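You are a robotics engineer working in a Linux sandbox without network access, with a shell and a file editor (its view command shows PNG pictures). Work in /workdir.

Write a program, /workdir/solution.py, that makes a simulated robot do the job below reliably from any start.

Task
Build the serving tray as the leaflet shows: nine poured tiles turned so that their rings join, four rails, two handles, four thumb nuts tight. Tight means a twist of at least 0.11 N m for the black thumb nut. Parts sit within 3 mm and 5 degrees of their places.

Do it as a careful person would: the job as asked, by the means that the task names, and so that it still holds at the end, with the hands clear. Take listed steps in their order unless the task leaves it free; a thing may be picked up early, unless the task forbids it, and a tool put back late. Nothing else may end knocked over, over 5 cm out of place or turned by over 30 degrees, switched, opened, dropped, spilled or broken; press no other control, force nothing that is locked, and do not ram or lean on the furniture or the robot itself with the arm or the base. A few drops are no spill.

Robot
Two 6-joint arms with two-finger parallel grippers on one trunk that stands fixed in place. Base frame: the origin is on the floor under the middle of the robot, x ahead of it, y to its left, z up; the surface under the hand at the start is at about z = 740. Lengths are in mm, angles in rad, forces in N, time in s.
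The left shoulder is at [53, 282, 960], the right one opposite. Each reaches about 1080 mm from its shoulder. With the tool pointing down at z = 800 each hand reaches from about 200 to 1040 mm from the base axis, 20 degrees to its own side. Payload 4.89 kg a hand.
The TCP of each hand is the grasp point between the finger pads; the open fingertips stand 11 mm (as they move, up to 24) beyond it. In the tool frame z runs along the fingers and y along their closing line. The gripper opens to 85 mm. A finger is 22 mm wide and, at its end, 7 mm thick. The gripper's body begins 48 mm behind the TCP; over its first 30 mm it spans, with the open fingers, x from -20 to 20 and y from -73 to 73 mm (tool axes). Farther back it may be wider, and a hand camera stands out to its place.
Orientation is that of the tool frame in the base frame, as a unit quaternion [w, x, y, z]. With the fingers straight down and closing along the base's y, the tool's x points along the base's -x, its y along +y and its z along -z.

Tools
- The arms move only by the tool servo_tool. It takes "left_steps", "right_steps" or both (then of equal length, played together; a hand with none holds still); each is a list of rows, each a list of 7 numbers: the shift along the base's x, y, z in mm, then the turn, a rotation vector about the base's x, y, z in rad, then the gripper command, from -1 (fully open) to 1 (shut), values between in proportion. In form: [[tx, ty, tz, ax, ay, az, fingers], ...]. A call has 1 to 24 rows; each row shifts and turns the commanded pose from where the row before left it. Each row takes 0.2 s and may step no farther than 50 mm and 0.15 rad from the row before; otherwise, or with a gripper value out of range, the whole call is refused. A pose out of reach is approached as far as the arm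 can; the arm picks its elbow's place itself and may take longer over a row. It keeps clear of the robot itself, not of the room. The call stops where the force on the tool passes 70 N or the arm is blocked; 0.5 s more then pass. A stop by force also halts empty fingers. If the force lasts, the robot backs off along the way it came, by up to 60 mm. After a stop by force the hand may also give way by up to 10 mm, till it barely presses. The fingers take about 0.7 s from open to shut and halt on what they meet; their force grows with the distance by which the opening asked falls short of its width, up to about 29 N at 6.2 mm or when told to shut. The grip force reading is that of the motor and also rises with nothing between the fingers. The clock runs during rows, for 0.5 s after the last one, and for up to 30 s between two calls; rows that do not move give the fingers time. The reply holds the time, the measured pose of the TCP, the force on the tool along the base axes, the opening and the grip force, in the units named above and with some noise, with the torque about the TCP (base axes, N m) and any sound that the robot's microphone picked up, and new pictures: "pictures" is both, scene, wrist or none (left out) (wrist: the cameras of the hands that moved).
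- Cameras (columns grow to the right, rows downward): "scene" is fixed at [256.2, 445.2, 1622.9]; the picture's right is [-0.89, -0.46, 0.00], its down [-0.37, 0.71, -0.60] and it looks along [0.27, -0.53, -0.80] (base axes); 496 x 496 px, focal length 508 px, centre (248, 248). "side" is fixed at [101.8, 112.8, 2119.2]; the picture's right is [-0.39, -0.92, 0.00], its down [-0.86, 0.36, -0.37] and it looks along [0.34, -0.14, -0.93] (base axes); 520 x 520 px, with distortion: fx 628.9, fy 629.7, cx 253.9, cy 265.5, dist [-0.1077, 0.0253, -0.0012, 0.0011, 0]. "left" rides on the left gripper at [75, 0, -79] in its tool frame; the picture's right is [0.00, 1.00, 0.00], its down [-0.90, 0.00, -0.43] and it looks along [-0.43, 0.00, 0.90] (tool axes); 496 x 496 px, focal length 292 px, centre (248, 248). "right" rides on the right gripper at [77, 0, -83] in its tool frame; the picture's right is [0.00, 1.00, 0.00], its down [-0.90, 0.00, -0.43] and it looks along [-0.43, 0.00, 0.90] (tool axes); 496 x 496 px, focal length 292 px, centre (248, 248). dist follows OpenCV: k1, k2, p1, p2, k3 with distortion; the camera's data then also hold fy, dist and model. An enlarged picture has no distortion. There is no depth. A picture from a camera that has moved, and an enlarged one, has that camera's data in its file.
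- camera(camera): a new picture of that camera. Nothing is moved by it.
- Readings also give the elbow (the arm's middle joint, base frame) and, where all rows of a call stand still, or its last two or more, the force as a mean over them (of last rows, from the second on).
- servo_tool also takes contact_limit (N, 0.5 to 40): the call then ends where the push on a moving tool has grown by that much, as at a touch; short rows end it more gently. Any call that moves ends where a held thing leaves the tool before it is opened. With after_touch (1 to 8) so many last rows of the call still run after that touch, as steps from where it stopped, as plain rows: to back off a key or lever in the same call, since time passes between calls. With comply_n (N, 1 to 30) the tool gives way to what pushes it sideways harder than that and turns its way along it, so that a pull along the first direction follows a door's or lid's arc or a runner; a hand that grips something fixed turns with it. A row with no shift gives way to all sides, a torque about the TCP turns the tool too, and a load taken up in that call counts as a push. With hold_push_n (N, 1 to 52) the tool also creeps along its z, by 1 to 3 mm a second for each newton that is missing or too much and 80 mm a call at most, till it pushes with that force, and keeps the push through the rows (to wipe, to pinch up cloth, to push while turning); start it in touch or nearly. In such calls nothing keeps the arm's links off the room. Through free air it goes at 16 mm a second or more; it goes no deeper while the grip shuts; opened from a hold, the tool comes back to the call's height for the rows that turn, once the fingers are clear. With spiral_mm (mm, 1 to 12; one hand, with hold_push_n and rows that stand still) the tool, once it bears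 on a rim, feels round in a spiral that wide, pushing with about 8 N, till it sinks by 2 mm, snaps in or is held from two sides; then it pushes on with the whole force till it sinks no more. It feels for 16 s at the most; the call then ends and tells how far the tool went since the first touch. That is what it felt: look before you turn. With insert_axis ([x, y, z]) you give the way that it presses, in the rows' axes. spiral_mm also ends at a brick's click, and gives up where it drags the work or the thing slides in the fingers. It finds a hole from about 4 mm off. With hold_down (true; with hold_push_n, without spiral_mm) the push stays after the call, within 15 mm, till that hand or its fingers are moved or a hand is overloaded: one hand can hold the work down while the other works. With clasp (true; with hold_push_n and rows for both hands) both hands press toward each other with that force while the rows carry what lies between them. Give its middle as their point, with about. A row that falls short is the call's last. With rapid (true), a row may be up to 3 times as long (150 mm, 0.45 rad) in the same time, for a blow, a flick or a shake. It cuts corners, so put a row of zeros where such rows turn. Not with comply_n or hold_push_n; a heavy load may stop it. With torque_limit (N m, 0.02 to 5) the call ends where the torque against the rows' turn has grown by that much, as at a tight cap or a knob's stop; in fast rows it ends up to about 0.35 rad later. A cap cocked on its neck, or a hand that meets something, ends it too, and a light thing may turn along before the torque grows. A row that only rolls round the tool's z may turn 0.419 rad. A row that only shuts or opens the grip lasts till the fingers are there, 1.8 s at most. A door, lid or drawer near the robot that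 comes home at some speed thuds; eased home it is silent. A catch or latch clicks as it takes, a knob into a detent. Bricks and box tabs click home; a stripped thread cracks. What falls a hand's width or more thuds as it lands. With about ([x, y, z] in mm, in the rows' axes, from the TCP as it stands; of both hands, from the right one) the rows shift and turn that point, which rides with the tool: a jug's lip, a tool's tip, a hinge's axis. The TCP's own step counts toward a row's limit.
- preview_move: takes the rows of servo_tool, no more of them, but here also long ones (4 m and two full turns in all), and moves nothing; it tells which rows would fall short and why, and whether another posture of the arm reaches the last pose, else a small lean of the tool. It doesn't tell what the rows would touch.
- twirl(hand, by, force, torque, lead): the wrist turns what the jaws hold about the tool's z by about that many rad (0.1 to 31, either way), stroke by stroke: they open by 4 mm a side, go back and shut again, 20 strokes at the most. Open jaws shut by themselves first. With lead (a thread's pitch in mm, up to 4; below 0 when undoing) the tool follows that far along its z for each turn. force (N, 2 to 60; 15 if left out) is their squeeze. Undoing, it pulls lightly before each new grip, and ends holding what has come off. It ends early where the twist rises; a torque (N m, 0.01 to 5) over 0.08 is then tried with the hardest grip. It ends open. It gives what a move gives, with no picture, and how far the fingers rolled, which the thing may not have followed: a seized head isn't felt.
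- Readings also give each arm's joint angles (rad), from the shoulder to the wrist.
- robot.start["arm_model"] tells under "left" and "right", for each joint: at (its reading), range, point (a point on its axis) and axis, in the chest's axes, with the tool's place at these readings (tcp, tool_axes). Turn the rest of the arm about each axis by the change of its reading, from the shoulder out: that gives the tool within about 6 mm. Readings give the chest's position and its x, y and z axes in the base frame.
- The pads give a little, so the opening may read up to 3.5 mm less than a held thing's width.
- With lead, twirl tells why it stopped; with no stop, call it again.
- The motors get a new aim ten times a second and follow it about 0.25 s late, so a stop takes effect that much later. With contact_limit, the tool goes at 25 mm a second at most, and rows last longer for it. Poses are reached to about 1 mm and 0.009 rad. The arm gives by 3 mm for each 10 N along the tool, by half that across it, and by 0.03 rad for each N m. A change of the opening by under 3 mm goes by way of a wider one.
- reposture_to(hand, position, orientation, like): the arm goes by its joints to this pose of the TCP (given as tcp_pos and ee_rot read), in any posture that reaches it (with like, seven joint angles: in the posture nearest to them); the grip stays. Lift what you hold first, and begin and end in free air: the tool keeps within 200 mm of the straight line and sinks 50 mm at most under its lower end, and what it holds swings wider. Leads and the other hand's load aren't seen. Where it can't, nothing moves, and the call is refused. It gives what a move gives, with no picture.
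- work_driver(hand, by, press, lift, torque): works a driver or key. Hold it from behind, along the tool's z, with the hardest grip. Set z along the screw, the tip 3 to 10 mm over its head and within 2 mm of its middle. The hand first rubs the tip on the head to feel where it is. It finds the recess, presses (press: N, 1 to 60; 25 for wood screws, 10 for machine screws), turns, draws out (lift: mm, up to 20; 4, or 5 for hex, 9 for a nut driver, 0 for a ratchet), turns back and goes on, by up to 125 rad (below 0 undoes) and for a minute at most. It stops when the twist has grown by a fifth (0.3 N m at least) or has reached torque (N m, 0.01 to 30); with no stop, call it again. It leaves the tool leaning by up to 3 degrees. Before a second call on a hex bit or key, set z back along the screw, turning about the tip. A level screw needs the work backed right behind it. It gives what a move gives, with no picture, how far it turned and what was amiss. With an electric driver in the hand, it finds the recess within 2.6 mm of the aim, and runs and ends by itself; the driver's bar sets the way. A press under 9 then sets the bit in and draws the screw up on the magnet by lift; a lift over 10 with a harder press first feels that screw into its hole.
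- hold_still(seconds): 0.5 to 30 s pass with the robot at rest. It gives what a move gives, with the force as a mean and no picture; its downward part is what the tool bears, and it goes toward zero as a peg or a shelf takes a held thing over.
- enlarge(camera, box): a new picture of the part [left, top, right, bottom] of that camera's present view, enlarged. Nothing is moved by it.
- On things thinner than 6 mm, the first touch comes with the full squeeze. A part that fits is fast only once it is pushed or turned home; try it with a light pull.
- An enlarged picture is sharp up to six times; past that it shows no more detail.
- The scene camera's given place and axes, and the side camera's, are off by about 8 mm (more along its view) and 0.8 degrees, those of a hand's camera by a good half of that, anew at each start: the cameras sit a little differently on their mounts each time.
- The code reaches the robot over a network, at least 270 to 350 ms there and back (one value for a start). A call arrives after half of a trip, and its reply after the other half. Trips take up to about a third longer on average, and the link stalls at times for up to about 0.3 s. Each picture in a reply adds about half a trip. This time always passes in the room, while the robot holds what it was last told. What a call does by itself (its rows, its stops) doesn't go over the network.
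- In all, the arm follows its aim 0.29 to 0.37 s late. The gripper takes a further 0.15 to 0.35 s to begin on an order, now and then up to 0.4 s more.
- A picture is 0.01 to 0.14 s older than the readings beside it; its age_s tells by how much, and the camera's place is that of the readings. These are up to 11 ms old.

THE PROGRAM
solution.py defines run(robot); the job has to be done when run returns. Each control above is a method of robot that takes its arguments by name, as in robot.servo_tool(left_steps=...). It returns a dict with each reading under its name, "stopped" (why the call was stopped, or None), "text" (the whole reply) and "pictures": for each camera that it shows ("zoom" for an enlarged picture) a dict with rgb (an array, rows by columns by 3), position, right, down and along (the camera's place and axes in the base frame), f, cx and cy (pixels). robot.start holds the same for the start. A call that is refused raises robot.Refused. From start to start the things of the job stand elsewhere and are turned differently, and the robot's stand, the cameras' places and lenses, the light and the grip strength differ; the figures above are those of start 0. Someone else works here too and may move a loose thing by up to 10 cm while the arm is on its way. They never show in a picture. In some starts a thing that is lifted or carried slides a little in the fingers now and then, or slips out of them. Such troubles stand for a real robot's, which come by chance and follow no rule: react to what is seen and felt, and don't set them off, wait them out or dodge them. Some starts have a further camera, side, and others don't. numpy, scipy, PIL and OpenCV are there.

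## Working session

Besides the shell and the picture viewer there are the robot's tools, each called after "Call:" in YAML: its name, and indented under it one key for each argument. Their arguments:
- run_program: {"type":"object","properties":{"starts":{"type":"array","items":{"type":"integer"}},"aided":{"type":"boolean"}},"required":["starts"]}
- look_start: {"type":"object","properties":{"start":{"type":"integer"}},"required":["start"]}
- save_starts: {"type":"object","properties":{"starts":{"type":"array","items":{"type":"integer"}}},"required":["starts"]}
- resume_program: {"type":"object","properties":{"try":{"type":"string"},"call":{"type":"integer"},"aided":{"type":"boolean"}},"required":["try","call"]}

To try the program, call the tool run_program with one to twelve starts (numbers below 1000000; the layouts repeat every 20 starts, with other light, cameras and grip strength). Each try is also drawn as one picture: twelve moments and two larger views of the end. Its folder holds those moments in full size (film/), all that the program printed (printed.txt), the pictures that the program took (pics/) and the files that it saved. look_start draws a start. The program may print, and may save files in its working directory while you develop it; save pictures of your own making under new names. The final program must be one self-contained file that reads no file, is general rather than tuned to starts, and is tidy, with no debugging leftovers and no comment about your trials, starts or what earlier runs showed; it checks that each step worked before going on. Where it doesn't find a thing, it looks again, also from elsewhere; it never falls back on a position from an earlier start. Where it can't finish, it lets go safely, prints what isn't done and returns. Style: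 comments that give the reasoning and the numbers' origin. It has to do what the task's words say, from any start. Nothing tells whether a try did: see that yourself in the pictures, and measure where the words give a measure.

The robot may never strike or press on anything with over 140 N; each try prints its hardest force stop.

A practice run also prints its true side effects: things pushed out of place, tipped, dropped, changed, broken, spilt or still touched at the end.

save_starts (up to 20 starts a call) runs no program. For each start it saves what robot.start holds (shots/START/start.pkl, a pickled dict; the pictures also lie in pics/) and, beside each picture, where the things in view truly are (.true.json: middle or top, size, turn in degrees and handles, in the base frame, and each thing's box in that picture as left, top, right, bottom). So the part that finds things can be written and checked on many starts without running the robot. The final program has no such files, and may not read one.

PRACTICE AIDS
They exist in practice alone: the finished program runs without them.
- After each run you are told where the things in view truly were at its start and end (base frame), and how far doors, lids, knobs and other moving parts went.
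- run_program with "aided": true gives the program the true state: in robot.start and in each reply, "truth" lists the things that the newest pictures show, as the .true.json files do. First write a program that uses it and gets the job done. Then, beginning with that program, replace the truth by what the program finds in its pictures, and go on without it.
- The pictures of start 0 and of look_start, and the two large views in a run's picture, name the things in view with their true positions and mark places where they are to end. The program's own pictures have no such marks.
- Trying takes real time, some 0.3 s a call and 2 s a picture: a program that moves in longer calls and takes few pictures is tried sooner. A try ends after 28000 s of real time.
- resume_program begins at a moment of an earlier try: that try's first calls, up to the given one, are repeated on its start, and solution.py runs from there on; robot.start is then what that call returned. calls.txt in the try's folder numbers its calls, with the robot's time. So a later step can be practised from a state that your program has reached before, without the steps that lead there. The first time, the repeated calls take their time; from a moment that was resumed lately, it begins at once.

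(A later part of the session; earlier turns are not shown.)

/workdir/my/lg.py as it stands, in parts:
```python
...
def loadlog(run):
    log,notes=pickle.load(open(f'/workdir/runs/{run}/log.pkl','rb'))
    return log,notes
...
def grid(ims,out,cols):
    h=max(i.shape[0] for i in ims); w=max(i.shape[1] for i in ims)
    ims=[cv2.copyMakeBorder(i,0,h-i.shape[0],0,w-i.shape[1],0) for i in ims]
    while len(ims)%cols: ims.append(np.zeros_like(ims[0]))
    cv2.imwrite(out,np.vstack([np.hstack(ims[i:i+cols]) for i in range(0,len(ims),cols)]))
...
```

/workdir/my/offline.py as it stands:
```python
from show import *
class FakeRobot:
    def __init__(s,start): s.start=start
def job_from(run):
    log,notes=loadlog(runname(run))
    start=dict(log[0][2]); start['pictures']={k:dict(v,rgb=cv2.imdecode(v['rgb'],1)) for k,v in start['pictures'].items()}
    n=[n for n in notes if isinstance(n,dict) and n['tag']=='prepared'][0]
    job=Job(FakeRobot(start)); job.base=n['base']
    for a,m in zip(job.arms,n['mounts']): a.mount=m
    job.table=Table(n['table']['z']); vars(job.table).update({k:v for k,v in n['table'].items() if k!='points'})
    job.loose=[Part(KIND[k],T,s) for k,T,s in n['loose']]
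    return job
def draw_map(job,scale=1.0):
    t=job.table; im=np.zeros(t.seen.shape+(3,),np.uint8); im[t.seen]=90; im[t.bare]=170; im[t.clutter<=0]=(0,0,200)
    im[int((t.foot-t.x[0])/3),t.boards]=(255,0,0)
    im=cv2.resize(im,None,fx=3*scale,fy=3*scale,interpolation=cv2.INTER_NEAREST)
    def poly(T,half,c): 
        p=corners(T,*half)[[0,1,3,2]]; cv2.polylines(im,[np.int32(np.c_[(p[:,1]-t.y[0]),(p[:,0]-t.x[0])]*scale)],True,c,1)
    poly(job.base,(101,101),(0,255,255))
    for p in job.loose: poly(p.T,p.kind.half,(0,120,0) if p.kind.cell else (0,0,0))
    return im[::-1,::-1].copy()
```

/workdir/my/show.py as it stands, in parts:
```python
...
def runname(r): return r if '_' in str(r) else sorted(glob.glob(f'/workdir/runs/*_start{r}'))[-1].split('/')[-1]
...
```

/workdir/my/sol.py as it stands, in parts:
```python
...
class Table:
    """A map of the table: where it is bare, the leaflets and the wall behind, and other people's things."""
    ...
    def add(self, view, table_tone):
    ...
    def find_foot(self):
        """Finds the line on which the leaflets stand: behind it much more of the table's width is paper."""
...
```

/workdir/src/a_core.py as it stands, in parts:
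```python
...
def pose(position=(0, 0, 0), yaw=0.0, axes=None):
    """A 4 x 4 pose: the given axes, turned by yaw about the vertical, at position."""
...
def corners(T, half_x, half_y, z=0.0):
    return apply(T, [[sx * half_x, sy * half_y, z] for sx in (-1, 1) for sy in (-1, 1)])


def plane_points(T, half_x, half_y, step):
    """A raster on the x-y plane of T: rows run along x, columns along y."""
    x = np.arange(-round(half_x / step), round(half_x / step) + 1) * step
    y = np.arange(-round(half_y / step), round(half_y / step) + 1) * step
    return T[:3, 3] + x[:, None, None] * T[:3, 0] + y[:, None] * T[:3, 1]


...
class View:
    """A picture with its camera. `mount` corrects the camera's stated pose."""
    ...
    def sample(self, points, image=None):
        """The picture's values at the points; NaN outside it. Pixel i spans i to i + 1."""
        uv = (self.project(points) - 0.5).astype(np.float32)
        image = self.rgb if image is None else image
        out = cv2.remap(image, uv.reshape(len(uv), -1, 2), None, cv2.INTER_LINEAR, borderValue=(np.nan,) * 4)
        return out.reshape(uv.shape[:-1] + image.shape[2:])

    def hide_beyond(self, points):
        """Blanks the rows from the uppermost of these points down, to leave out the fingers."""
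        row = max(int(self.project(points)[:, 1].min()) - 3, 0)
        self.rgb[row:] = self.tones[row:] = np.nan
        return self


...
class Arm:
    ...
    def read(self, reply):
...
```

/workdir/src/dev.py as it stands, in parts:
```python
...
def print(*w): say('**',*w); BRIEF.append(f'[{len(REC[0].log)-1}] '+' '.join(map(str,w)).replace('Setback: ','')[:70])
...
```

View /workdir/runs/016_start69/film.png

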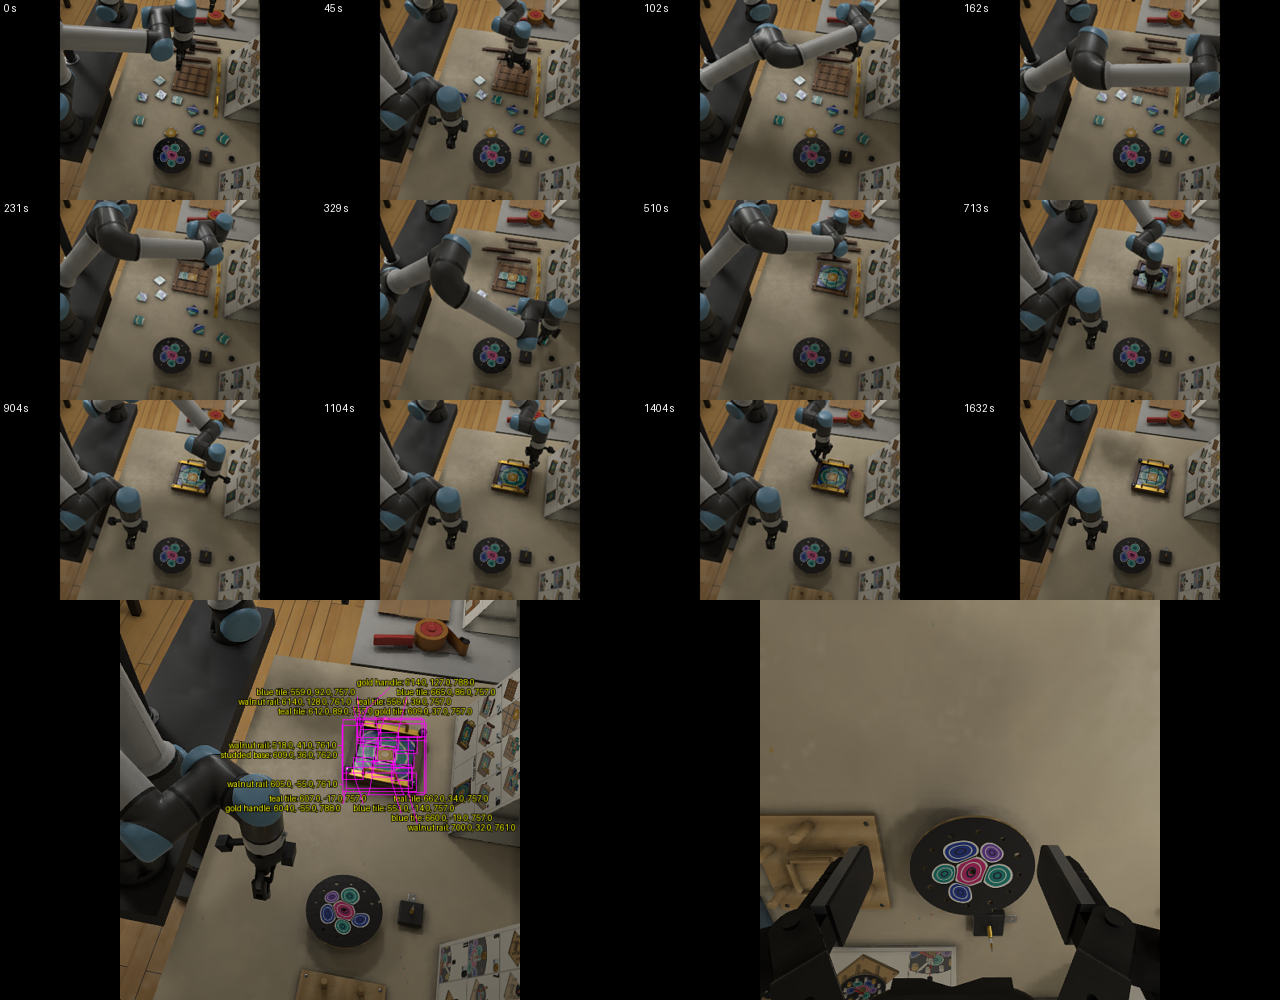

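```bash
cd /workdir; grep -h -A14 "line_up.* 21\.\]" runs/016_start69/dev.txt | grep -v "check_hold\|climb\|ribs\|PICK\|studs\|rim pick\|move pick" | cut -c1-200; grep -h misfit runs/016_start{69,70,71,73}/dev.txt | sed 's/.*misfit//' | tr -d '\n'
```

```text
[363 825s]   line_up [ 91. -91.  21.] yaw 87 h 12.5
[368 836s]     settled 0.46 calls 2
[369 839s]     move screw_on STOP ow 8 (left hand): the force on the tool changed by as much as w off [0.2 0.1 0.4] F [ 0.2 -0.3  0.6] M [ 0.   -0.01  0.01] w 23.0
[369 839s]     down True 5.9 calls 0
[370 904s]     twirl 30.159289474462014 -> [696.1, -59.3, 803.5] 35.2 [0.0, 0.02, -0.02] fingers rolled: 20.42; strokes: 7
[371 967s]     twirl 16.964600329384883 -> [696.9, -59.5, 801.5] 35.2 [-0.04, -0.02, 0.02] fingers rolled: 15.708; strokes: 6
[372 992s]     twirl 9.42477796076938 -> [696.3, -59.1, 800.7] 35.2 [-0.01, 0.01, -0.01] fingers rolled: 1.815; strokes: 3; stopped: the twist at the wrist rose to the torque asked for
[376 998s]     rim look_at_base tray [0.1 0.6 0. ] [ 0.   0.  -0.1] g0.95 
[376 998s]     rim inspect thumb nut [0.3 0.3 0.2] [-0.3  0.8  0. ] g0.70 like 0.66
[376 998s]     misfit [0.4 0.4]
--
[383 1017s]   line_up [91. 91. 21.] yaw 87 h 12.5
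[388 1030s]     settled 0.5 calls 1
[389 1032s]     move screw_on STOP ow 6 (left hand): the force on the tool changed by as much as w off [-0.7 -0.2  3. ] F [ 0.8  0.2 -0.6] M [0.02 0.   0.01] w 23.3
[390 1038s]     move work_down free off [-0.7  0.3 -2.7] F [-0.58  0.94  4.52] M [0.04 0.05 0.  ] w 23.3
[390 1038s]     down True 5.8 calls 1
[391 1104s]     twirl 30.159289474462014 -> [705.5, 122.8, 804.5] 35.3 [-0.02, 0.02, 0.02] fingers rolled: 20.071; strokes: 7
[392 1166s]     twirl 16.964600329384883 -> [705.6, 122.4, 801.6] 35.3 [0.02, -0.02, 0.02] fingers rolled: 15.708; strokes: 6
[393 1191s]     twirl 9.42477796076938 -> [705.4, 122.6, 801.1] 35.3 [-0.02, 0.01, 0.01] fingers rolled: 1.815; strokes: 3; stopped: the twist at the wrist rose to the torque asked for
[397 1197s]     rim look_at_base tray [-0.1  0.7  0. ] [-0.  0.  0.] g0.95 
[397 1197s]     rim inspect thumb nut [-0. -0.  0.] [-0.8  0.3  0. ] g0.80 like 0.57
[397 1197s]     misfit [0.  0.3]
--
[404 1214s]   line_up [-91.  91.  21.] yaw 87 h 12.5
[417 1242s]     settled 1.51 calls 8
[418 1243s]     move screw_on STOP ow 5 (left hand): the force on the tool changed by as much as w off [0.7 0.5 4.9] F [-0.3 -1.3 -0.3] M [-0.03  0.03  0.  ] w 23.8
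[419 1248s]     move work_down free off [-0.5 -0.  -4.4] F [1.28 0.75 4.55] M [ 0.03 -0.18 -0.05] w 23.8
[419 1248s]     down True 6.0 calls 1
[420 1315s]     twirl 30.159289474462014 -> [523.9, 131.7, 804.5] 35.1 [0.01, 0.0, 0.01] fingers rolled: 20.246; strokes: 7
[421 1379s]     twirl 16.964600329384883 -> [523.3, 132.1, 804.0] 35.1 [0.01, -0.02, 0.02] fingers rolled: 15.708; strokes: 6
[422 1404s]     twirl 9.42477796076938 -> [523.1, 132.2, 803.8] 35.1 [0.04, 0.0, -0.01] fingers rolled: 1.763; strokes: 3; stopped: the twist at the wrist rose to the torque asked for
[426 1410s]     rim look_at_base tray [-0.2  0.3  0. ] [-0.   0.  -0.5] g0.96 
[426 1410s]     rim inspect thumb nut [-0.   0.1 -0.2] [-0.4  0.6  0. ] g0.91 like 0.46
[426 1410s]     misfit [0.1 0.4]
--
[436 1441s]   line_up [-91. -91.  21.] yaw 87 h 12.5
[442 1455s]     settled 0.21 calls 2
[443 1458s]     move screw_on STOP ow 9 (right hand): the force on the tool changed by as much as  off [-0.3  0.   0.6] F [0.4 0.3 0. ] M [ 0.03 -0.01 -0.02] w 23.6
[443 1458s]     down True 6.1 calls 0
[444 1525s]     twirl 30.159289474462014 -> [513.5, -49.8, 802.6] 35.2 [0.01, -0.01, 0.01] fingers rolled: 19.373; strokes: 7
[445 1589s]     twirl 16.964600329384883 -> [513.6, -49.6, 801.2] 35.2 [-0.01, 0.04, 0.04] fingers rolled: 15.708; strokes: 6
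[446 1615s]     twirl 9.42477796076938 -> [513.5, -49.7, 800.8] 35.2 [-0.02, -0.02, 0.01] fingers rolled: 2.234; strokes: 3; stopped: the twist at the wrist rose to the torque asked for
[450 1621s]     rim look_at_base tray [-0.5  0.3  0. ] [-0.  -0.  -0.1] g0.96 
[450 1621s]     rim inspect thumb nut [0.4 0.2 0.4] [-0.4 -0.1 -0. ] g0.73 like 0.58
[450 1621s]     misfit [0.4 0.5]
[452 1632s] DONE
 [1.4 0.7] [0.3 1.2] [0.2 1.1] [0.9 0.8] [0.3 1.4] [0.6 0.5] [0.6 0.8] [1.  1.2] [0.5 0.2] [0.5 0.7] [0.5 0.6] [0.6 0.4] [0.3 0.6] [0.8 0.4] [0.5 0.4] [0.4 0.4] [0.  0.3] [0.1 0.4] [0.4 0.5] [1.2 1. ] [0.5 1.6] [0.9 1.3] [0.4 1.7] [0.5 0.6] [1.  1.4] [1.  1.5] [0.6 1.8] [0.3 1.1] [0.9 1. ] [0.7 0.6] [1.2 0.7] [0.6 1.4] [0.4 0.5] [0.7 1.2] [0.5 1.4] [0.4 0.5] [1.3 1.2] [0.4 0.4] [1.3 1.4] [0.7 0.7] [0.9 0.5] [0.6 0.7] [0.3 0.3] [0.9 0.4] [1.  0.5] [0.5 0.5] [0.3 0.4] [0.5 0.3] [0.3 0.2] [0.4 0.5] [0.7 1.1] [1.3 1.1] [0.8 0.7] [0.8 1. ] [0.7 1.6] [0.4 0.5] [0.7 1.2] [0.3 0.5] [0.8 1.2] [0.4 0.7]
```

```bash
cd /workdir && sed -n '/STOCK/p' runs/016_start68/dev.txt | cut -c1-330; awk '/^\[9[2-9] |^\[10[0-8] /' runs/016_start68/dev.txt | cut -c1-200; python3 my/show.py 4 380 68:95,99,102,108; tail -22 runs/016_start72/dev.txt | cut -c1-160 | grep -v "^ *[~^]"
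```

```text
[62 167s] STOCK base [606.26 -68.4  752.4 ] -2.3 foot 789.0 {'middle tile': [0.9], 'edge tile': [0.94, 0.94, 0.94, 0.92], 'corner tile': [0.93, 0.92, 0.92, 0.9], 'lower rail': [0.87, 0.84], 'upper rail': [0.8], 'handle': [0.92, 0.91], 'thumb nut': [0.96, 0.95, 0.95, 0.94]}
[93 237s]     climb look_at_base base [0. 0. 0.] [0. 0. 0.] 0.87
[93 237s]     ribs look_at_base 1 [ 0.2 -0.   0. ] [0. 0. 0.] n 32 
[93 237s]     rim inspect edge tile [-0.9  0.1  1.3] [-0.1  0.4 -0.1] g1.00 like 0.60
[93 237s]     misfit [0.9 1.5]
[93 237s] PICK edge tile right [420. -46. 740.] yaw 85 tilt 0 tips 2.5 open 62 room 42.3
[95 243s]     rim pick edge tile [-0.4 -0.1  0. ] [-0.   0.  -1.9] g0.95 like 0.38
[95 243s] ** Setback: a edge tile is not where it was.
[95 243s]   RECOVER
[98 251s]     climb look_at_base base [0. 0. 0.] [0. 0. 0.] 0.87
[98 251s]     ribs look_at_base 1 [-0.1  0.2  0. ] [ 0.  0. -0.] n 32 
[98 251s]   SEARCH
[100 256s]   EXAMINE
[106 269s]     climb examine edge tile [0. 0. 0.] [-1.7  1.7 -0. ] 0.85
[106 269s]     rim examine edge tile [-0.2  0.   0.4] [ 1.4 -0.4 -1.8] g0.92 like 0.72
[106 269s]   examined True edge tile [420.3 -45.7 740. ] tilt 0
[106 269s] PICK edge tile right [420. -46. 740.] yaw 83 tilt 0 tips 2.5 open 62 room 41.8
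[108 276s]     rim pick edge tile [-0.3  0.1  0. ] [-0.  0. -0.] g0.95 like 0.39
[108 276s] ** Setback: a edge tile is not where it was.
[108 276s]   RECOVER
[48 122s]     ribs calibrate 6 [-3.2  0.  -4.1] [0. 0. 0.] n 44 [-0.03 -6.06  2.4  -4.73  0.95  1.18]
[54 134s]     ribs calibrate 9 [-0.1  0.1  0.1] [ 0.  0. -0.] n 25 [-0.01 -6.27  2.19 -5.5   1.37  1.25]
[66 172s] Traceback (most recent call last):
  File "solution.py", line 1427, in run
    try: experiment(rec)
  File "solution.py", line 1434, in experiment
    job.prepare()
  File "solution.py", line 884, in prepare
    for view, frame in self.sweep(arm):
  File "solution.py", line 869, in sweep
    self.travel(arm, arm.over(np.array([x, y, self.table.z]), 390))
  File "solution.py", line 796, in travel
    arm.go(*self.route(arm, goal, (740 if self.table is None else self.table.z) + 120), goal, within=100)
  File "solution.py", line 244, in go
    raise Trouble(f"the {self.name} arm does not get to {goals[-1][:3, 3].round()}")
<run_path>.Trouble: the right arm does not get to [ 981. -154. 1051.]
Traceback (most recent call last):
  File "/workdir/my/show.py", line 29, in <module>
    else: ims.append(tile(r,int(x),size))
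                     ~~~~^^^^^^^^^^^^^^^
  File "/workdir/my/show.py", line 15, in tile
    log,notes=cache[run]; im=bgr(pic(log,i)['rgb']*gain)
                                 ~~~^^^^^^^
  File "/workdir/my/lg.py", line 9, in pic
    ps=log[i][2]['pictures']; p=ps[name] if name else list(ps.values())[0]
                                                      ~~~~~~~~~~~~~~~~~^^^
IndexError: list index out of range
```

View /workdir/my/o.png

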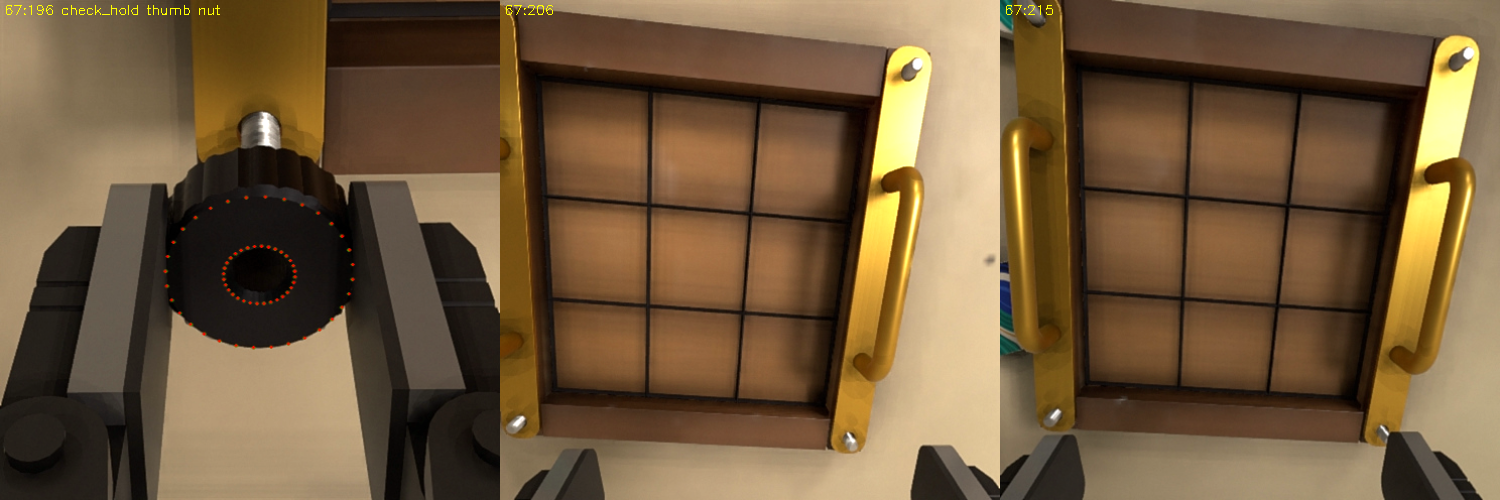

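```bash
cd /workdir && python3 my/show.py 4 380 68:93-106 73:130-143; grep -h "rim pick.*tile" runs/016_start{68,69,70,71,73}/dev.txt | sed 's/.*rim pick \(.\).* g/\1 /' | tr '\n' ';'
```

```text
m 0.84 like 0.70;e 0.93 like 0.69;e 0.95 like 0.38;e 0.95 like 0.39;e 0.95 like 0.39;e 0.93 like 0.40;e 0.95 like 0.39;e 0.95 like 0.39;e 0.95 like 0.39;e 0.93 like 0.40;e 0.93 like 0.42;e 0.91 like 0.39;e 0.98 like 0.39;e 0.95 like 0.40;e 0.98 like 0.39;m 0.91 like 0.67;e 1.00 like 0.67;e 0.98 like 0.68;e 0.98 like 0.70;e 0.91 like 0.69;c 1.00 like 0.71;c 1.00 like 0.68;c 0.91 like 0.65;c 1.00 like 0.70;m 0.80 like 0.76;m 0.77 like 0.71;e 0.77 like 0.68;e 0.91 like 0.68;e 0.89 like 0.70;e 0.95 like 0.61;c 0.93 like 0.71;c 0.98 like 0.72;c 0.98 like 0.68;c 0.98 like 0.71;m 0.91 like 0.70;e 0.98 like 0.68;e 0.98 like 0.71;e 0.98 like 0.70;e 0.93 like 0.52;c 0.00 like -0.08;c 1.00 like 0.71;c 1.00 like 0.68;c 0.95 like 0.65;c 1.00 like 0.65;m 0.80 like 0.70;e 0.93 like 0.66;e 0.93 like 0.69;e 0.91 like 0.64;e 0.00 like 0.01;e 0.95 like 0.60;e 0.95 like 0.61;c 0.98 like 0.66;c 0.95 like 0.66;c 0.98 like 0.70;c 1.00 like 0.65;c 0.95 like 0.67;c 0.98 like 0.74;
```

View /workdir/my/o.png

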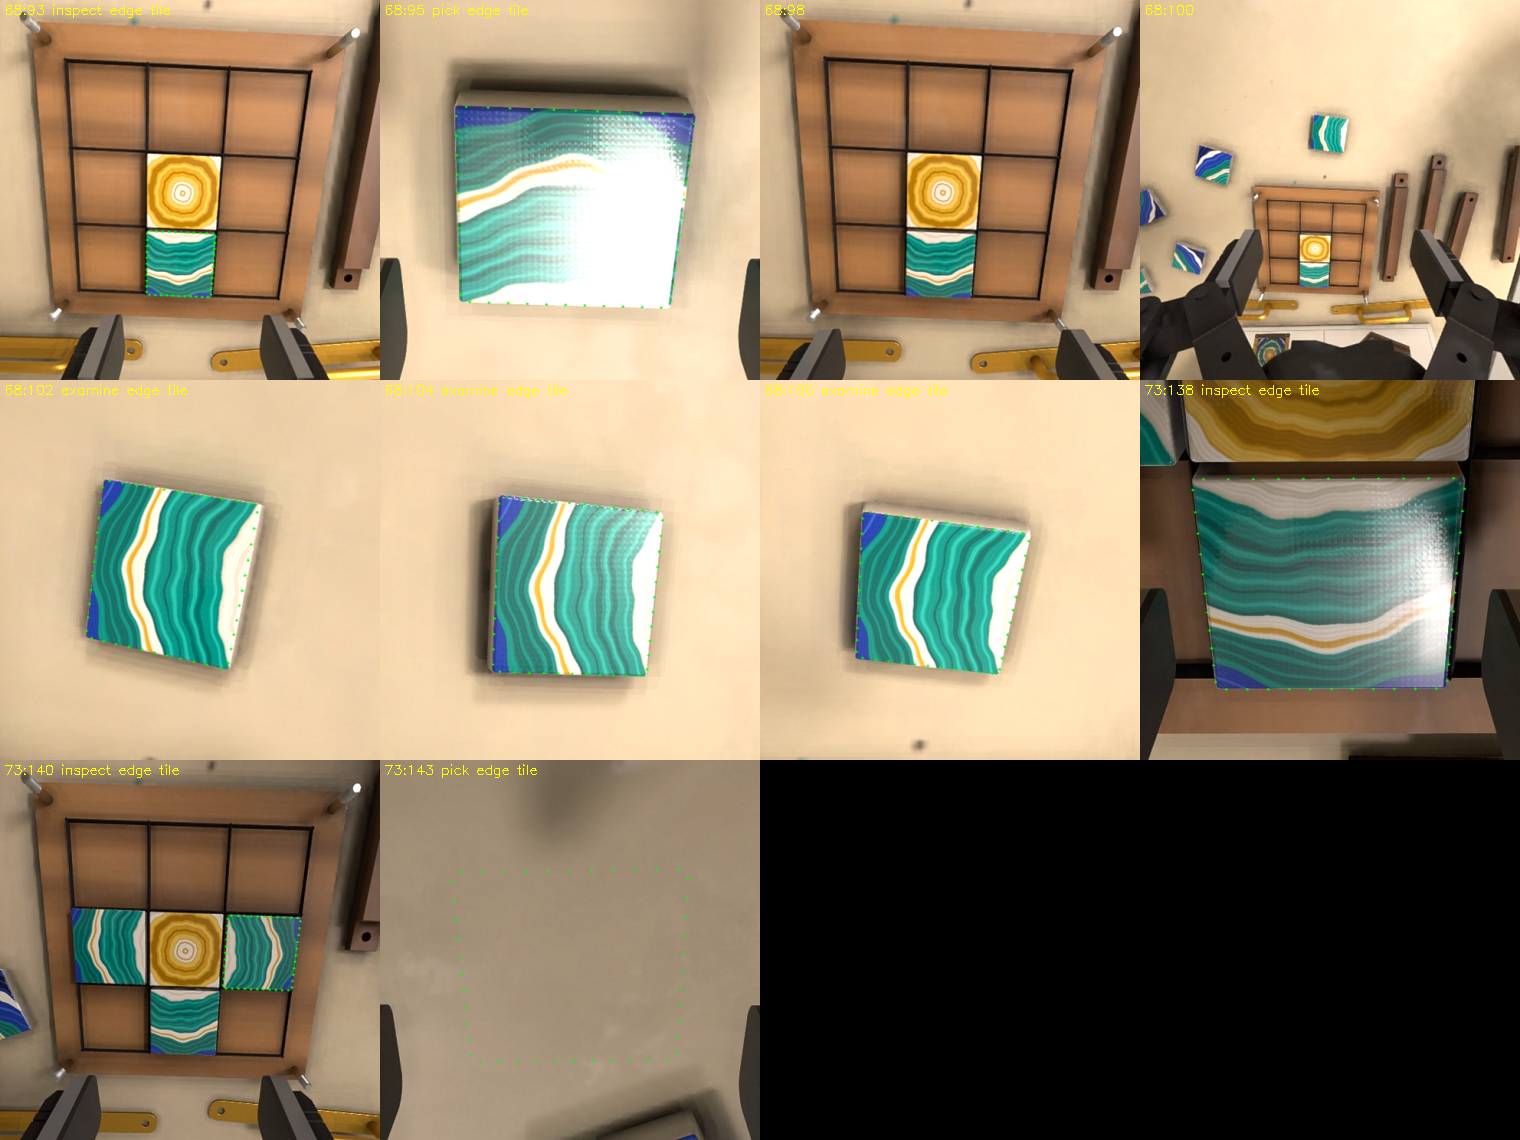

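```bash
cd /workdir && python3 my/show.py 4 380 72:25-40,55-66 && cp my/o.png my/o2.png; awk '/^\[(14[3-9]|1[5-9][0-9]|2[0-9][0-9]|3[0-9][0-9]) /' runs/016_start73/dev.txt | grep -v "climb look_at_base\|ribs look\|settled\|check_hold\|move pick free\|picked\|rim look_at_base" | cut -c1-190 | head -90
```

```text
[143 343s]     rim pick edge tile [-0.2 -0.9 -0. ] [-0.   0.   0.7] g0.00 like 0.01
[143 343s] ** Setback: a edge tile is not where it was.
[143 343s]   RECOVER
[147 353s]   SEARCH
[149 358s]   EXAMINE
[155 378s]     climb examine edge tile [-0.   0.8  0. ] [0. 0. 0.] 0.84
[155 378s]     rim examine edge tile [-0.3  0.2  0.1] [ 0.6  0.2 -1.2] g0.96 like 0.71
[155 378s]   examined True edge tile [ 849.3 -244.3  740. ] tilt 0
[155 378s] PICK edge tile right [ 849. -244.  740.] yaw 63 tilt 0 tips 2.5 open 62 room 6.3
[157 384s]     rim pick edge tile [0.4 0.  0. ] [ 0.  -0.  -0.2] g0.95 like 0.60
[159 388s]     move pick STOP ow 5 (right hand): the force on the tool changed by as much as  off [-0.6 -0.4  3.7] F [-0.62 -0.95  1.98] M [-0.01  0.03  0.02] w 61.8
[159 388s] ** Setback: the fingers met something beside a edge tile.
[159 388s]   RECOVER
[163 397s] PICK edge tile right [ 850. -244.  740.] yaw 63 tilt 0 tips 2.5 open 62 room 6.5
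[165 402s]     rim pick edge tile [-0.2 -0.2  0. ] [ 0. -0.  0.] g0.95 like 0.61
[168 409s]   line_up [-53.   0.   0.] yaw -92 h 9.7
[173 423s]     move lay_tile free off [1.1 0.5 0.8] F [ 0.4   0.32 -0.44] M [0.   0.03 0.  ] w 50.1
[178 432s]     rim inspect edge tile [-0.5 -0.4  1. ] [-1.4  0.1 -0.1] g1.00 like 0.70
[178 432s]     misfit [0.7 1.6]
[178 432s] PICK corner tile right [ 650. -124.  740.] yaw 19 tilt 0 tips 4 open 62 room 13.2
[180 438s]     rim pick corner tile [ 0.8 -0.   0. ] [-0.  -0.  -0.3] g0.98 like 0.66
[183 445s]   line_up [-53.  53.   0.] yaw -2 h 7.3
[188 455s]     move lay_tile STOP ow 5 (right hand): the force on the tool changed by as much as  off [-0.5 -0.2  1.9] F [-2.41  0.62  2.83] M [ 0.01  0.02 -0.01] w 50.0
[193 464s]     rim inspect corner tile [-0.1  0.3  0.3] [-0.2 -0.2  0.1] g0.98 like 0.62
[193 464s]     misfit [0.4 0.5]
[193 464s] PICK corner tile right [ 733. -301.  740.] yaw -2 tilt 0 tips 4 open 62 room 12.8
[195 470s]     rim pick corner tile [0.6 0.2 0. ] [-0.  0.  0.] g0.95 like 0.66
[198 476s]   line_up [-53. -53.   0.] yaw -2 h 6.4
[199 479s]     move go STOP ow 10 (right hand): the held thing left the tool; the commanded off [ 115.9 -177.6    5.1] F [-0.5  0.6  0. ] M [0.02 0.   0.01] w 0.1
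[199 479s] ** Setback: the right arm was stopped (stopped in row 10 (right hand): the held thing left the tool; the commanded pose is now the measured one).
[199 479s]   RECOVER
[200 482s]     move recover free off [-0.1 -1.9  0.1] F [0.08 0.01 0.03] M [-0.02  0.    0.03] w 0.1
[203 488s]   SEARCH
[205 493s]   EXAMINE
[211 507s]     climb examine corner tile [0. 0. 0.] [ 1.7 -1.7 -0. ] 0.83
[211 507s]     rim examine corner tile [ 0.5  0.3 -0.2] [-1.6  2.  -0.1] g1.00 like 0.75
[211 507s]   examined True corner tile [ 710.4 -267.2  740. ] tilt 0
[211 507s] PICK corner tile right [ 556. -168.  740.] yaw 21 tilt 0 tips 4 open 62 room 55.7
[213 512s]     rim pick corner tile [ 1.2 -0.   0. ] [-0.  -0.  -0.3] g0.98 like 0.70
[216 519s]   line_up [53. 53.  0.] yaw -2 h 8.6
[217 522s]     move go STOP ow 14 (right hand): the held thing left the tool; the commanded off [-24.9 -59.8   6.2] F [-0.9 -0.6  0. ] M [ 0.1 -0.1  0. ] w 16.2
[217 522s] ** Setback: the right arm was stopped (stopped in row 14 (right hand): the held thing left the tool; the commanded pose is now the measured one).
[217 522s]   RECOVER
[218 525s]     move recover free off [-0.8 -2.5  0.2] F [ 0.03  0.01 -0.03] M [ 0.01  0.01 -0.03] w 0.3
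[221 531s]   SEARCH
[223 534s]   EXAMINE
[229 549s]     climb examine corner tile [ 0.   1.  20.1] [-5.2  0.   0. ] 0.60
[229 549s]     rim examine corner tile [0.2 1.3 2.3] [ 5.4 -0.7  0.7] g0.95 like 0.70
[229 549s]   examined True corner tile [624.7   0.7 762.3] tilt 1
[229 549s] PICK corner tile right [625.   1. 762.] yaw 7 tilt 1 tips 4 open 62 room 21.4
[231 554s]     rim pick corner tile [-0.1 -0.  -0. ] [0.  0.  0.1] g1.00 like 0.65
[234 561s]   line_up [53. 53.  0.] yaw -2 h 8.4
[239 570s]     move lay_tile STOP ow 5 (right hand): the force on the tool changed by as much as  off [ 0.3 -0.5  1.4] F [ 0.45 -0.44  2.12] M [-0.02  0.03  0.04] w 50.1
[244 578s]     rim inspect corner tile [-0.4  0.4  1.1] [0.  0.3 0.1] g1.00 like 0.69
[244 578s]     misfit [0.7 1.2]
[244 578s] PICK corner tile right [ 710. -267.  740.] yaw -2 tilt 0 tips 4 open 62 room 8.8
[246 584s]     rim pick corner tile [0.1 0.1 0. ] [0. 0. 0.] g0.95 like 0.67
[249 590s]   line_up [-53. -53.   0.] yaw -1 h 9.2
[253 599s]     move lay_tile STOP ow 4 (right hand): the force on the tool changed by as much as  off [ 0.2 -0.1  1.6] F [-1.04 -0.01  0.63] M [ 0.01  0.04 -0.03] w 49.9
[258 607s]     rim inspect corner tile [-0.2  0.   0.5] [ 0.1 -0.  -0.1] g1.00 like 0.64
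[258 607s]     misfit [0.3 0.5]
[258 607s] PICK corner tile right [ 407. -212.  740.] yaw -50 tilt 0 tips 4 open 62 room 111.0
[260 613s]     rim pick corner tile [ 0.6 -0.3  0. ] [ 0.   0.  -0.1] g0.98 like 0.74
[263 620s]   line_up [ 53. -53.   0.] yaw -1 h 7.6
[268 632s]     move lay_tile free off [-0.4  0.2 -0.2] F [ 0.12 -0.05 -0.42] M [-0.01  0.01 -0.02] w 50.0
[273 639s]     rim inspect corner tile [ 0.2 -0.6  1. ] [-0.3 -0.2 -0.2] g1.00 like 0.67
[273 639s]     misfit [0.8 1.2]
[275 644s]     rim look_at_studs stud [ 0.3 -0.1  0. ] [-0.  0. -0.] g0.77 
[277 648s]     rim look_at_studs stud [ 0.1 -0.4  0. ] [ 0. -0. -0.] g0.88 
[277 648s] PICK lower rail right [485. 167. 740.] yaw -3 tilt 0 tips 11 open 32 room 13.6
[279 652s]     rim pick lower rail [-0.6  0.4  0. ] [ 0.  -0.   0.6] g0.62 like 0.70
[279 652s]     rim pick upper rail [4.1 0.5 0. ] [-0.  -0.   0.6] g0.68 like 0.77
[279 652s] ** Setback: that is a upper rail.
[279 652s]   RECOVER
[284 665s]     rim look_at_studs stud [ 0.3 -0.2  0. ] [ 0. -0.  0.] g0.81 
[286 668s]     rim look_at_studs stud [ 0.2 -0.5 -0. ] [ 0.  0. -0.] g0.86 
[286 668s] PICK lower rail right [567. 221. 740.] yaw -7 tilt 0 tips 11 open 32 room 17.7
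[288 673s]     rim pick lower rail [ 0.8  0.5 -0. ] [ 0.   0.  -0.1] g0.89 like 0.87
[288 673s]     rim pick upper rail [ 2.3  0.4 -0. ] [-0.   0.  -0.1] g0.71 like 0.81
[291 680s]   line_up [-91.   0.   0.] yaw 89 h 33.5
[297 694s]     move slip_on free off [0.1 0.5 0.4] F [-0.06 -0.12 -0.23] M [ 0.01  0.02 -0.03] w 20.0
[298 697s]     move slip_on STOP ow 13 (right hand): the force on the tool changed by as much as off [ 0.  -0.1  1.9] F [1.81 2.83 1.86] M [ 0.01  0.   -0.02] w 20.0
[298 697s]     down True 0.4 calls 0
[303 707s]     rim inspect lower rail [-0.4  0.1  0.4] [-0.5  0.1 -0.1] g0.81 like 0.26
[303 707s]     misfit [0.4 0.7]
[308 725s]     rim look_at_studs stud [ 0.1 -0.1 -0. ] [0. 0. 0.] g0.81 
[310 729s]     rim look_at_studs stud [ 0.3 -0.1  0. ] [-0. -0. -0.] g0.86 
[310 729s] PICK upper rail left [611. 275. 740.] yaw 2 tilt 0 tips 11 open 32 room 44.8
[312 733s]     rim pick lower rail [-1.4  1.   0. ] [ 0.   0.  -0.4] g0.76 like 0.80
[312 733s]     rim pick upper rail [-0.2  1.   0. ] [ 0.   0.  -0.4] g1.00 like 0.85
```

View /workdir/my/o2.png

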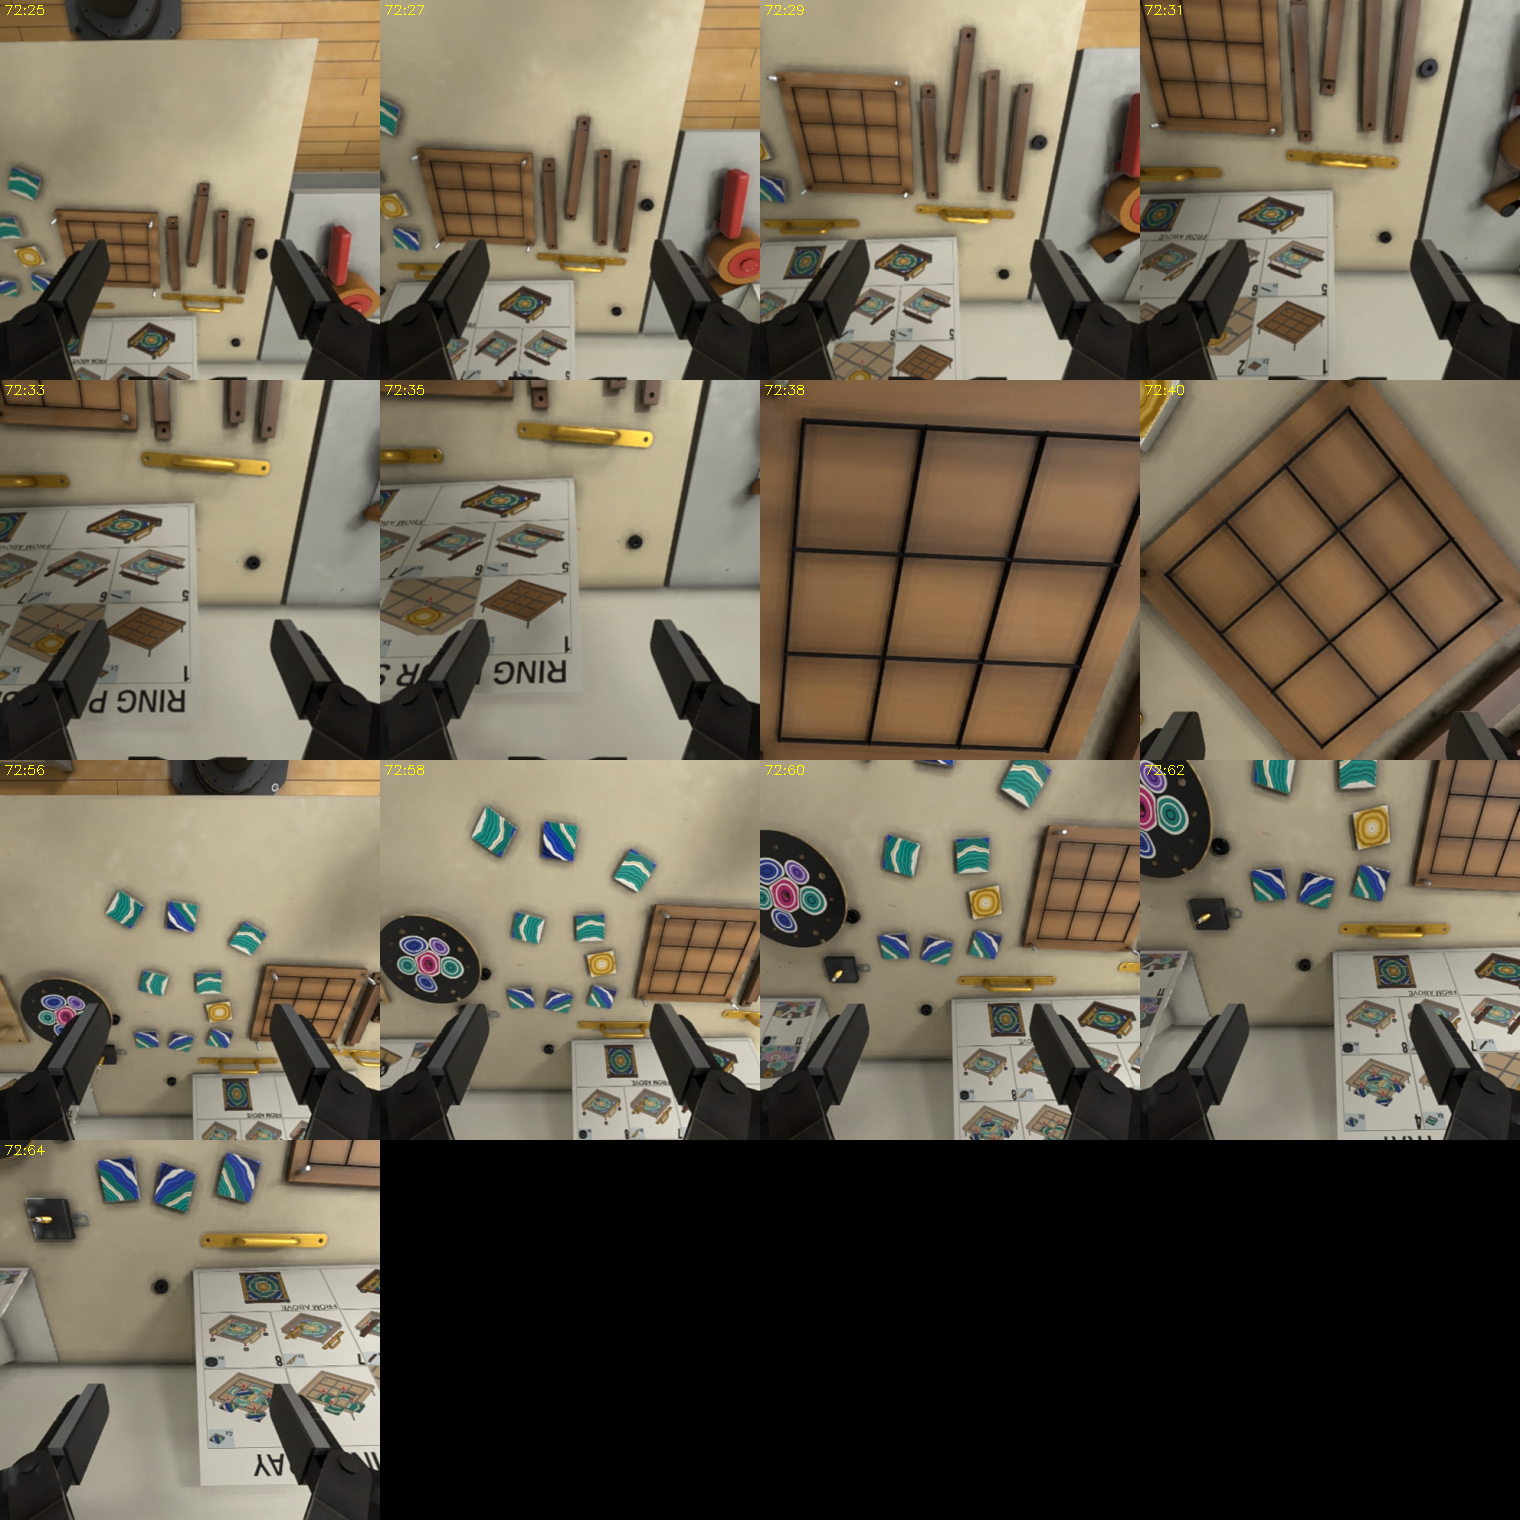

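```bash
cd /workdir && cat >> my/offline.py <<'EOF'
def sweeps(run):
    """(view, is_first_of_arm) of the first survey, by the logged whole pictures taken high up"""
    log,notes=loadlog(runname(run)); out=[]; mounts={}
    txt=open(f'/workdir/runs/{runname(run)}/dev.txt').read().split('\n')
    import re
    ms=[np.array(list(map(float,l.split('[')[-1].strip(' ]').split())))/[1,1,1,1e3,1e3,1e3] for l in txt if 'ribs calibrate 9' in l][-2:]
    idx=[int(l[1:].split()[0]) for l in txt if 'ribs calibrate 9' in l][-2:]
    for h,m,i0 in zip(('left','right'),ms,idx):
        i=i0+1; first=True
        while i<len(log):
            n,kw,r=log[i]; i+=1
            if n=='servo_tool':
                if h+'_steps' not in kw: break
                last=r; continue
            if n!='camera': break
            v=View(pic(log,i-1),m)
            if v.eye[2]<1090: break
            w,x,y,z=last[h+'_ee_rot']; T=pose(last[h+'_tcp_pos'],axes=Rotation.from_quat([x,y,z,w]).as_matrix())
            v.hide_beyond(corners(T,12,42.5,11)); v.index=i-1; out.append((v,first)); first=False
    return out
EOF
python3 - <<'EOF'
import sys,time; sys.path.insert(0,'/workdir/my')
from offline import *
ims=[]
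for run in ('72','70'):
    t=Table(740.)
    for v,first in sweeps(run):
        if first: tt=np.nanmedian(v.sample(plane_points(pose([500,70,740]),100,200,4),v.tones),axis=(0,1))
        t.add(v,tt)
        if v.eye[0]+80>700: t.find_foot(); 
        width=(t.paper&~t.bare).sum(1)*3; rise=np.convolve(width, np.r_[np.ones(4), -np.ones(4)] / 4, "same")
        print(run,v.index,v.eye.round(),tt,t.foot,rise.max(),t.x[rise.argmax()])
    im=np.zeros(t.seen.shape+(3,),np.uint8); im[t.seen]=70; im[t.bare,1]=170; im[t.paper,2]=220; ims.append(cv2.resize(im[::-1,::-1],None,fx=1.6,fy=1.6,interpolation=0))
grid(ims,'my/o.png',2)
EOF
tail -n +1 runs/016_start73/dev.txt | awk '/^\[(31[2-9]|3[2-9][0-9]) /' | grep "PICK\|\*\*\|rim pick\|MAKE" | cut -c1-150|head -24
```

```text
72 25 [ 310.  266. 1127.] [ 0.07 -0.19  2.34] None 172.5 459.0
72 27 [ 427.  268. 1131.] [ 0.07 -0.19  2.34] None 175.5 459.0
72 29 [ 546.  262. 1133.] [ 0.07 -0.19  2.34] None 175.5 459.0
72 31 [ 664.  270. 1127.] [ 0.07 -0.19  2.34] 846.0 273.75 849.0
72 33 [ 786.  268. 1130.] [ 0.07 -0.19  2.34] 846.0 261.0 849.0
72 35 [ 820.  268. 1130.] [ 0.07 -0.19  2.34] 846.0 246.75 849.0
72 56 [ 312. -155. 1131.] [ 0.07 -0.18  2.38] 846.0 246.75 849.0
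72 58 [ 431. -153. 1131.] [ 0.07 -0.18  2.38] 846.0 246.75 849.0
72 60 [ 548. -153. 1129.] [ 0.07 -0.18  2.38] 846.0 246.75 849.0
72 62 [ 661. -154. 1131.] [ 0.07 -0.18  2.38] 846.0 310.5 849.0
72 64 [ 780. -155. 1130.] [ 0.07 -0.18  2.38] 1050.0 341.25 1053.0
70 29 [ 308.  311. 1131.] [ 0.11 -0.2   2.2 ] None 181.5 483.0
70 31 [ 428.  312. 1131.] [ 0.11 -0.2   2.2 ] None 177.75 483.0
70 33 [ 548.  310. 1129.] [ 0.11 -0.2   2.2 ] None 177.75 483.0
70 35 [ 662.  313. 1129.] [ 0.11 -0.2   2.2 ] 900.0 399.75 903.0
70 37 [ 779.  313. 1130.] [ 0.11 -0.2   2.2 ] 900.0 390.0 903.0
70 39 [ 835.  314. 1131.] [ 0.11 -0.2   2.2 ] 900.0 375.75 903.0
70 60 [ 311. -109. 1129.] [ 0.06 -0.17  2.39] 900.0 375.75 903.0
70 62 [ 428. -107. 1130.] [ 0.06 -0.17  2.39] 900.0 375.75 903.0
70 64 [ 546. -108. 1129.] [ 0.06 -0.17  2.39] 900.0 375.75 903.0
70 66 [ 662. -108. 1131.] [ 0.06 -0.17  2.39] 900.0 368.25 903.0
70 68 [ 781. -106. 1133.] [ 0.06 -0.17  2.39] 900.0 430.5 903.0
70 70 [ 782. -106. 1132.] [ 0.06 -0.17  2.39] 900.0 431.25 903.0
[312 733s]     rim pick lower rail [-1.4  1.   0. ] [ 0.   0.  -0.4] g0.76 like 0.80
[312 733s]     rim pick upper rail [-0.2  1.   0. ] [ 0.   0.  -0.4] g1.00 like 0.85
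[312 733s] ** Setback: that is a upper rail.
[319 750s] PICK upper rail left [591. 354. 740.] yaw 1 tilt 0 tips 11 open 32 room 44.8
[321 756s]     rim pick lower rail [-0.5 -0.   0. ] [ 0.   0.  -0.4] g0.74 like 0.81
[321 756s]     rim pick upper rail [ 0.5 -0.  -0. ] [ 0.   0.  -0.3] g0.97 like 0.86
[321 756s] ** Setback: that is a upper rail.
[324 764s]   MAKE_WAY
[324 764s] ** Setback: none of the parts seems to be a lower rail.
[331 779s] PICK upper rail left [611. 275. 740.] yaw 1 tilt 0 tips 11 open 32 room 44.8
[333 784s]     rim pick lower rail [-1.3  0.3  0. ] [0. 0. 0.] g0.73 like 0.82
[333 784s]     rim pick upper rail [-0.2  0.3  0. ] [-0. -0. -0.] g1.00 like 0.87
[333 784s] ** Setback: that is a upper rail.
[340 800s] PICK upper rail left [592. 354. 740.] yaw 1 tilt 0 tips 11 open 32 room 44.8
[342 805s]     rim pick lower rail [-1.2 -0.   0. ] [ 0. -0. -0.] g0.74 like 0.81
[342 805s]     rim pick upper rail [-0.2 -0.1 -0. ] [0. 0. 0.] g0.99 like 0.86
[342 805s] ** Setback: that is a upper rail.
[349 822s] PICK upper rail left [489. 167. 740.] yaw -3 tilt 0 tips 11 open 32 room 7.3
[351 827s]     rim pick lower rail [0.4 0.5 0. ] [0. 0. 0.] g0.62 like 0.71
[351 827s]     rim pick upper rail [ 0.6  0.4 -0. ] [-0.   0.  -0.1] g0.69 like 0.75
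[351 827s] ** Setback: that is a upper rail.
[354 834s]   MAKE_WAY
[354 834s] ** Setback: none of the parts seems to be a lower rail.
[361 849s] PICK upper rail left [611. 276. 740.] yaw 1 tilt 0 tips 11 open 32 room 44.8
```

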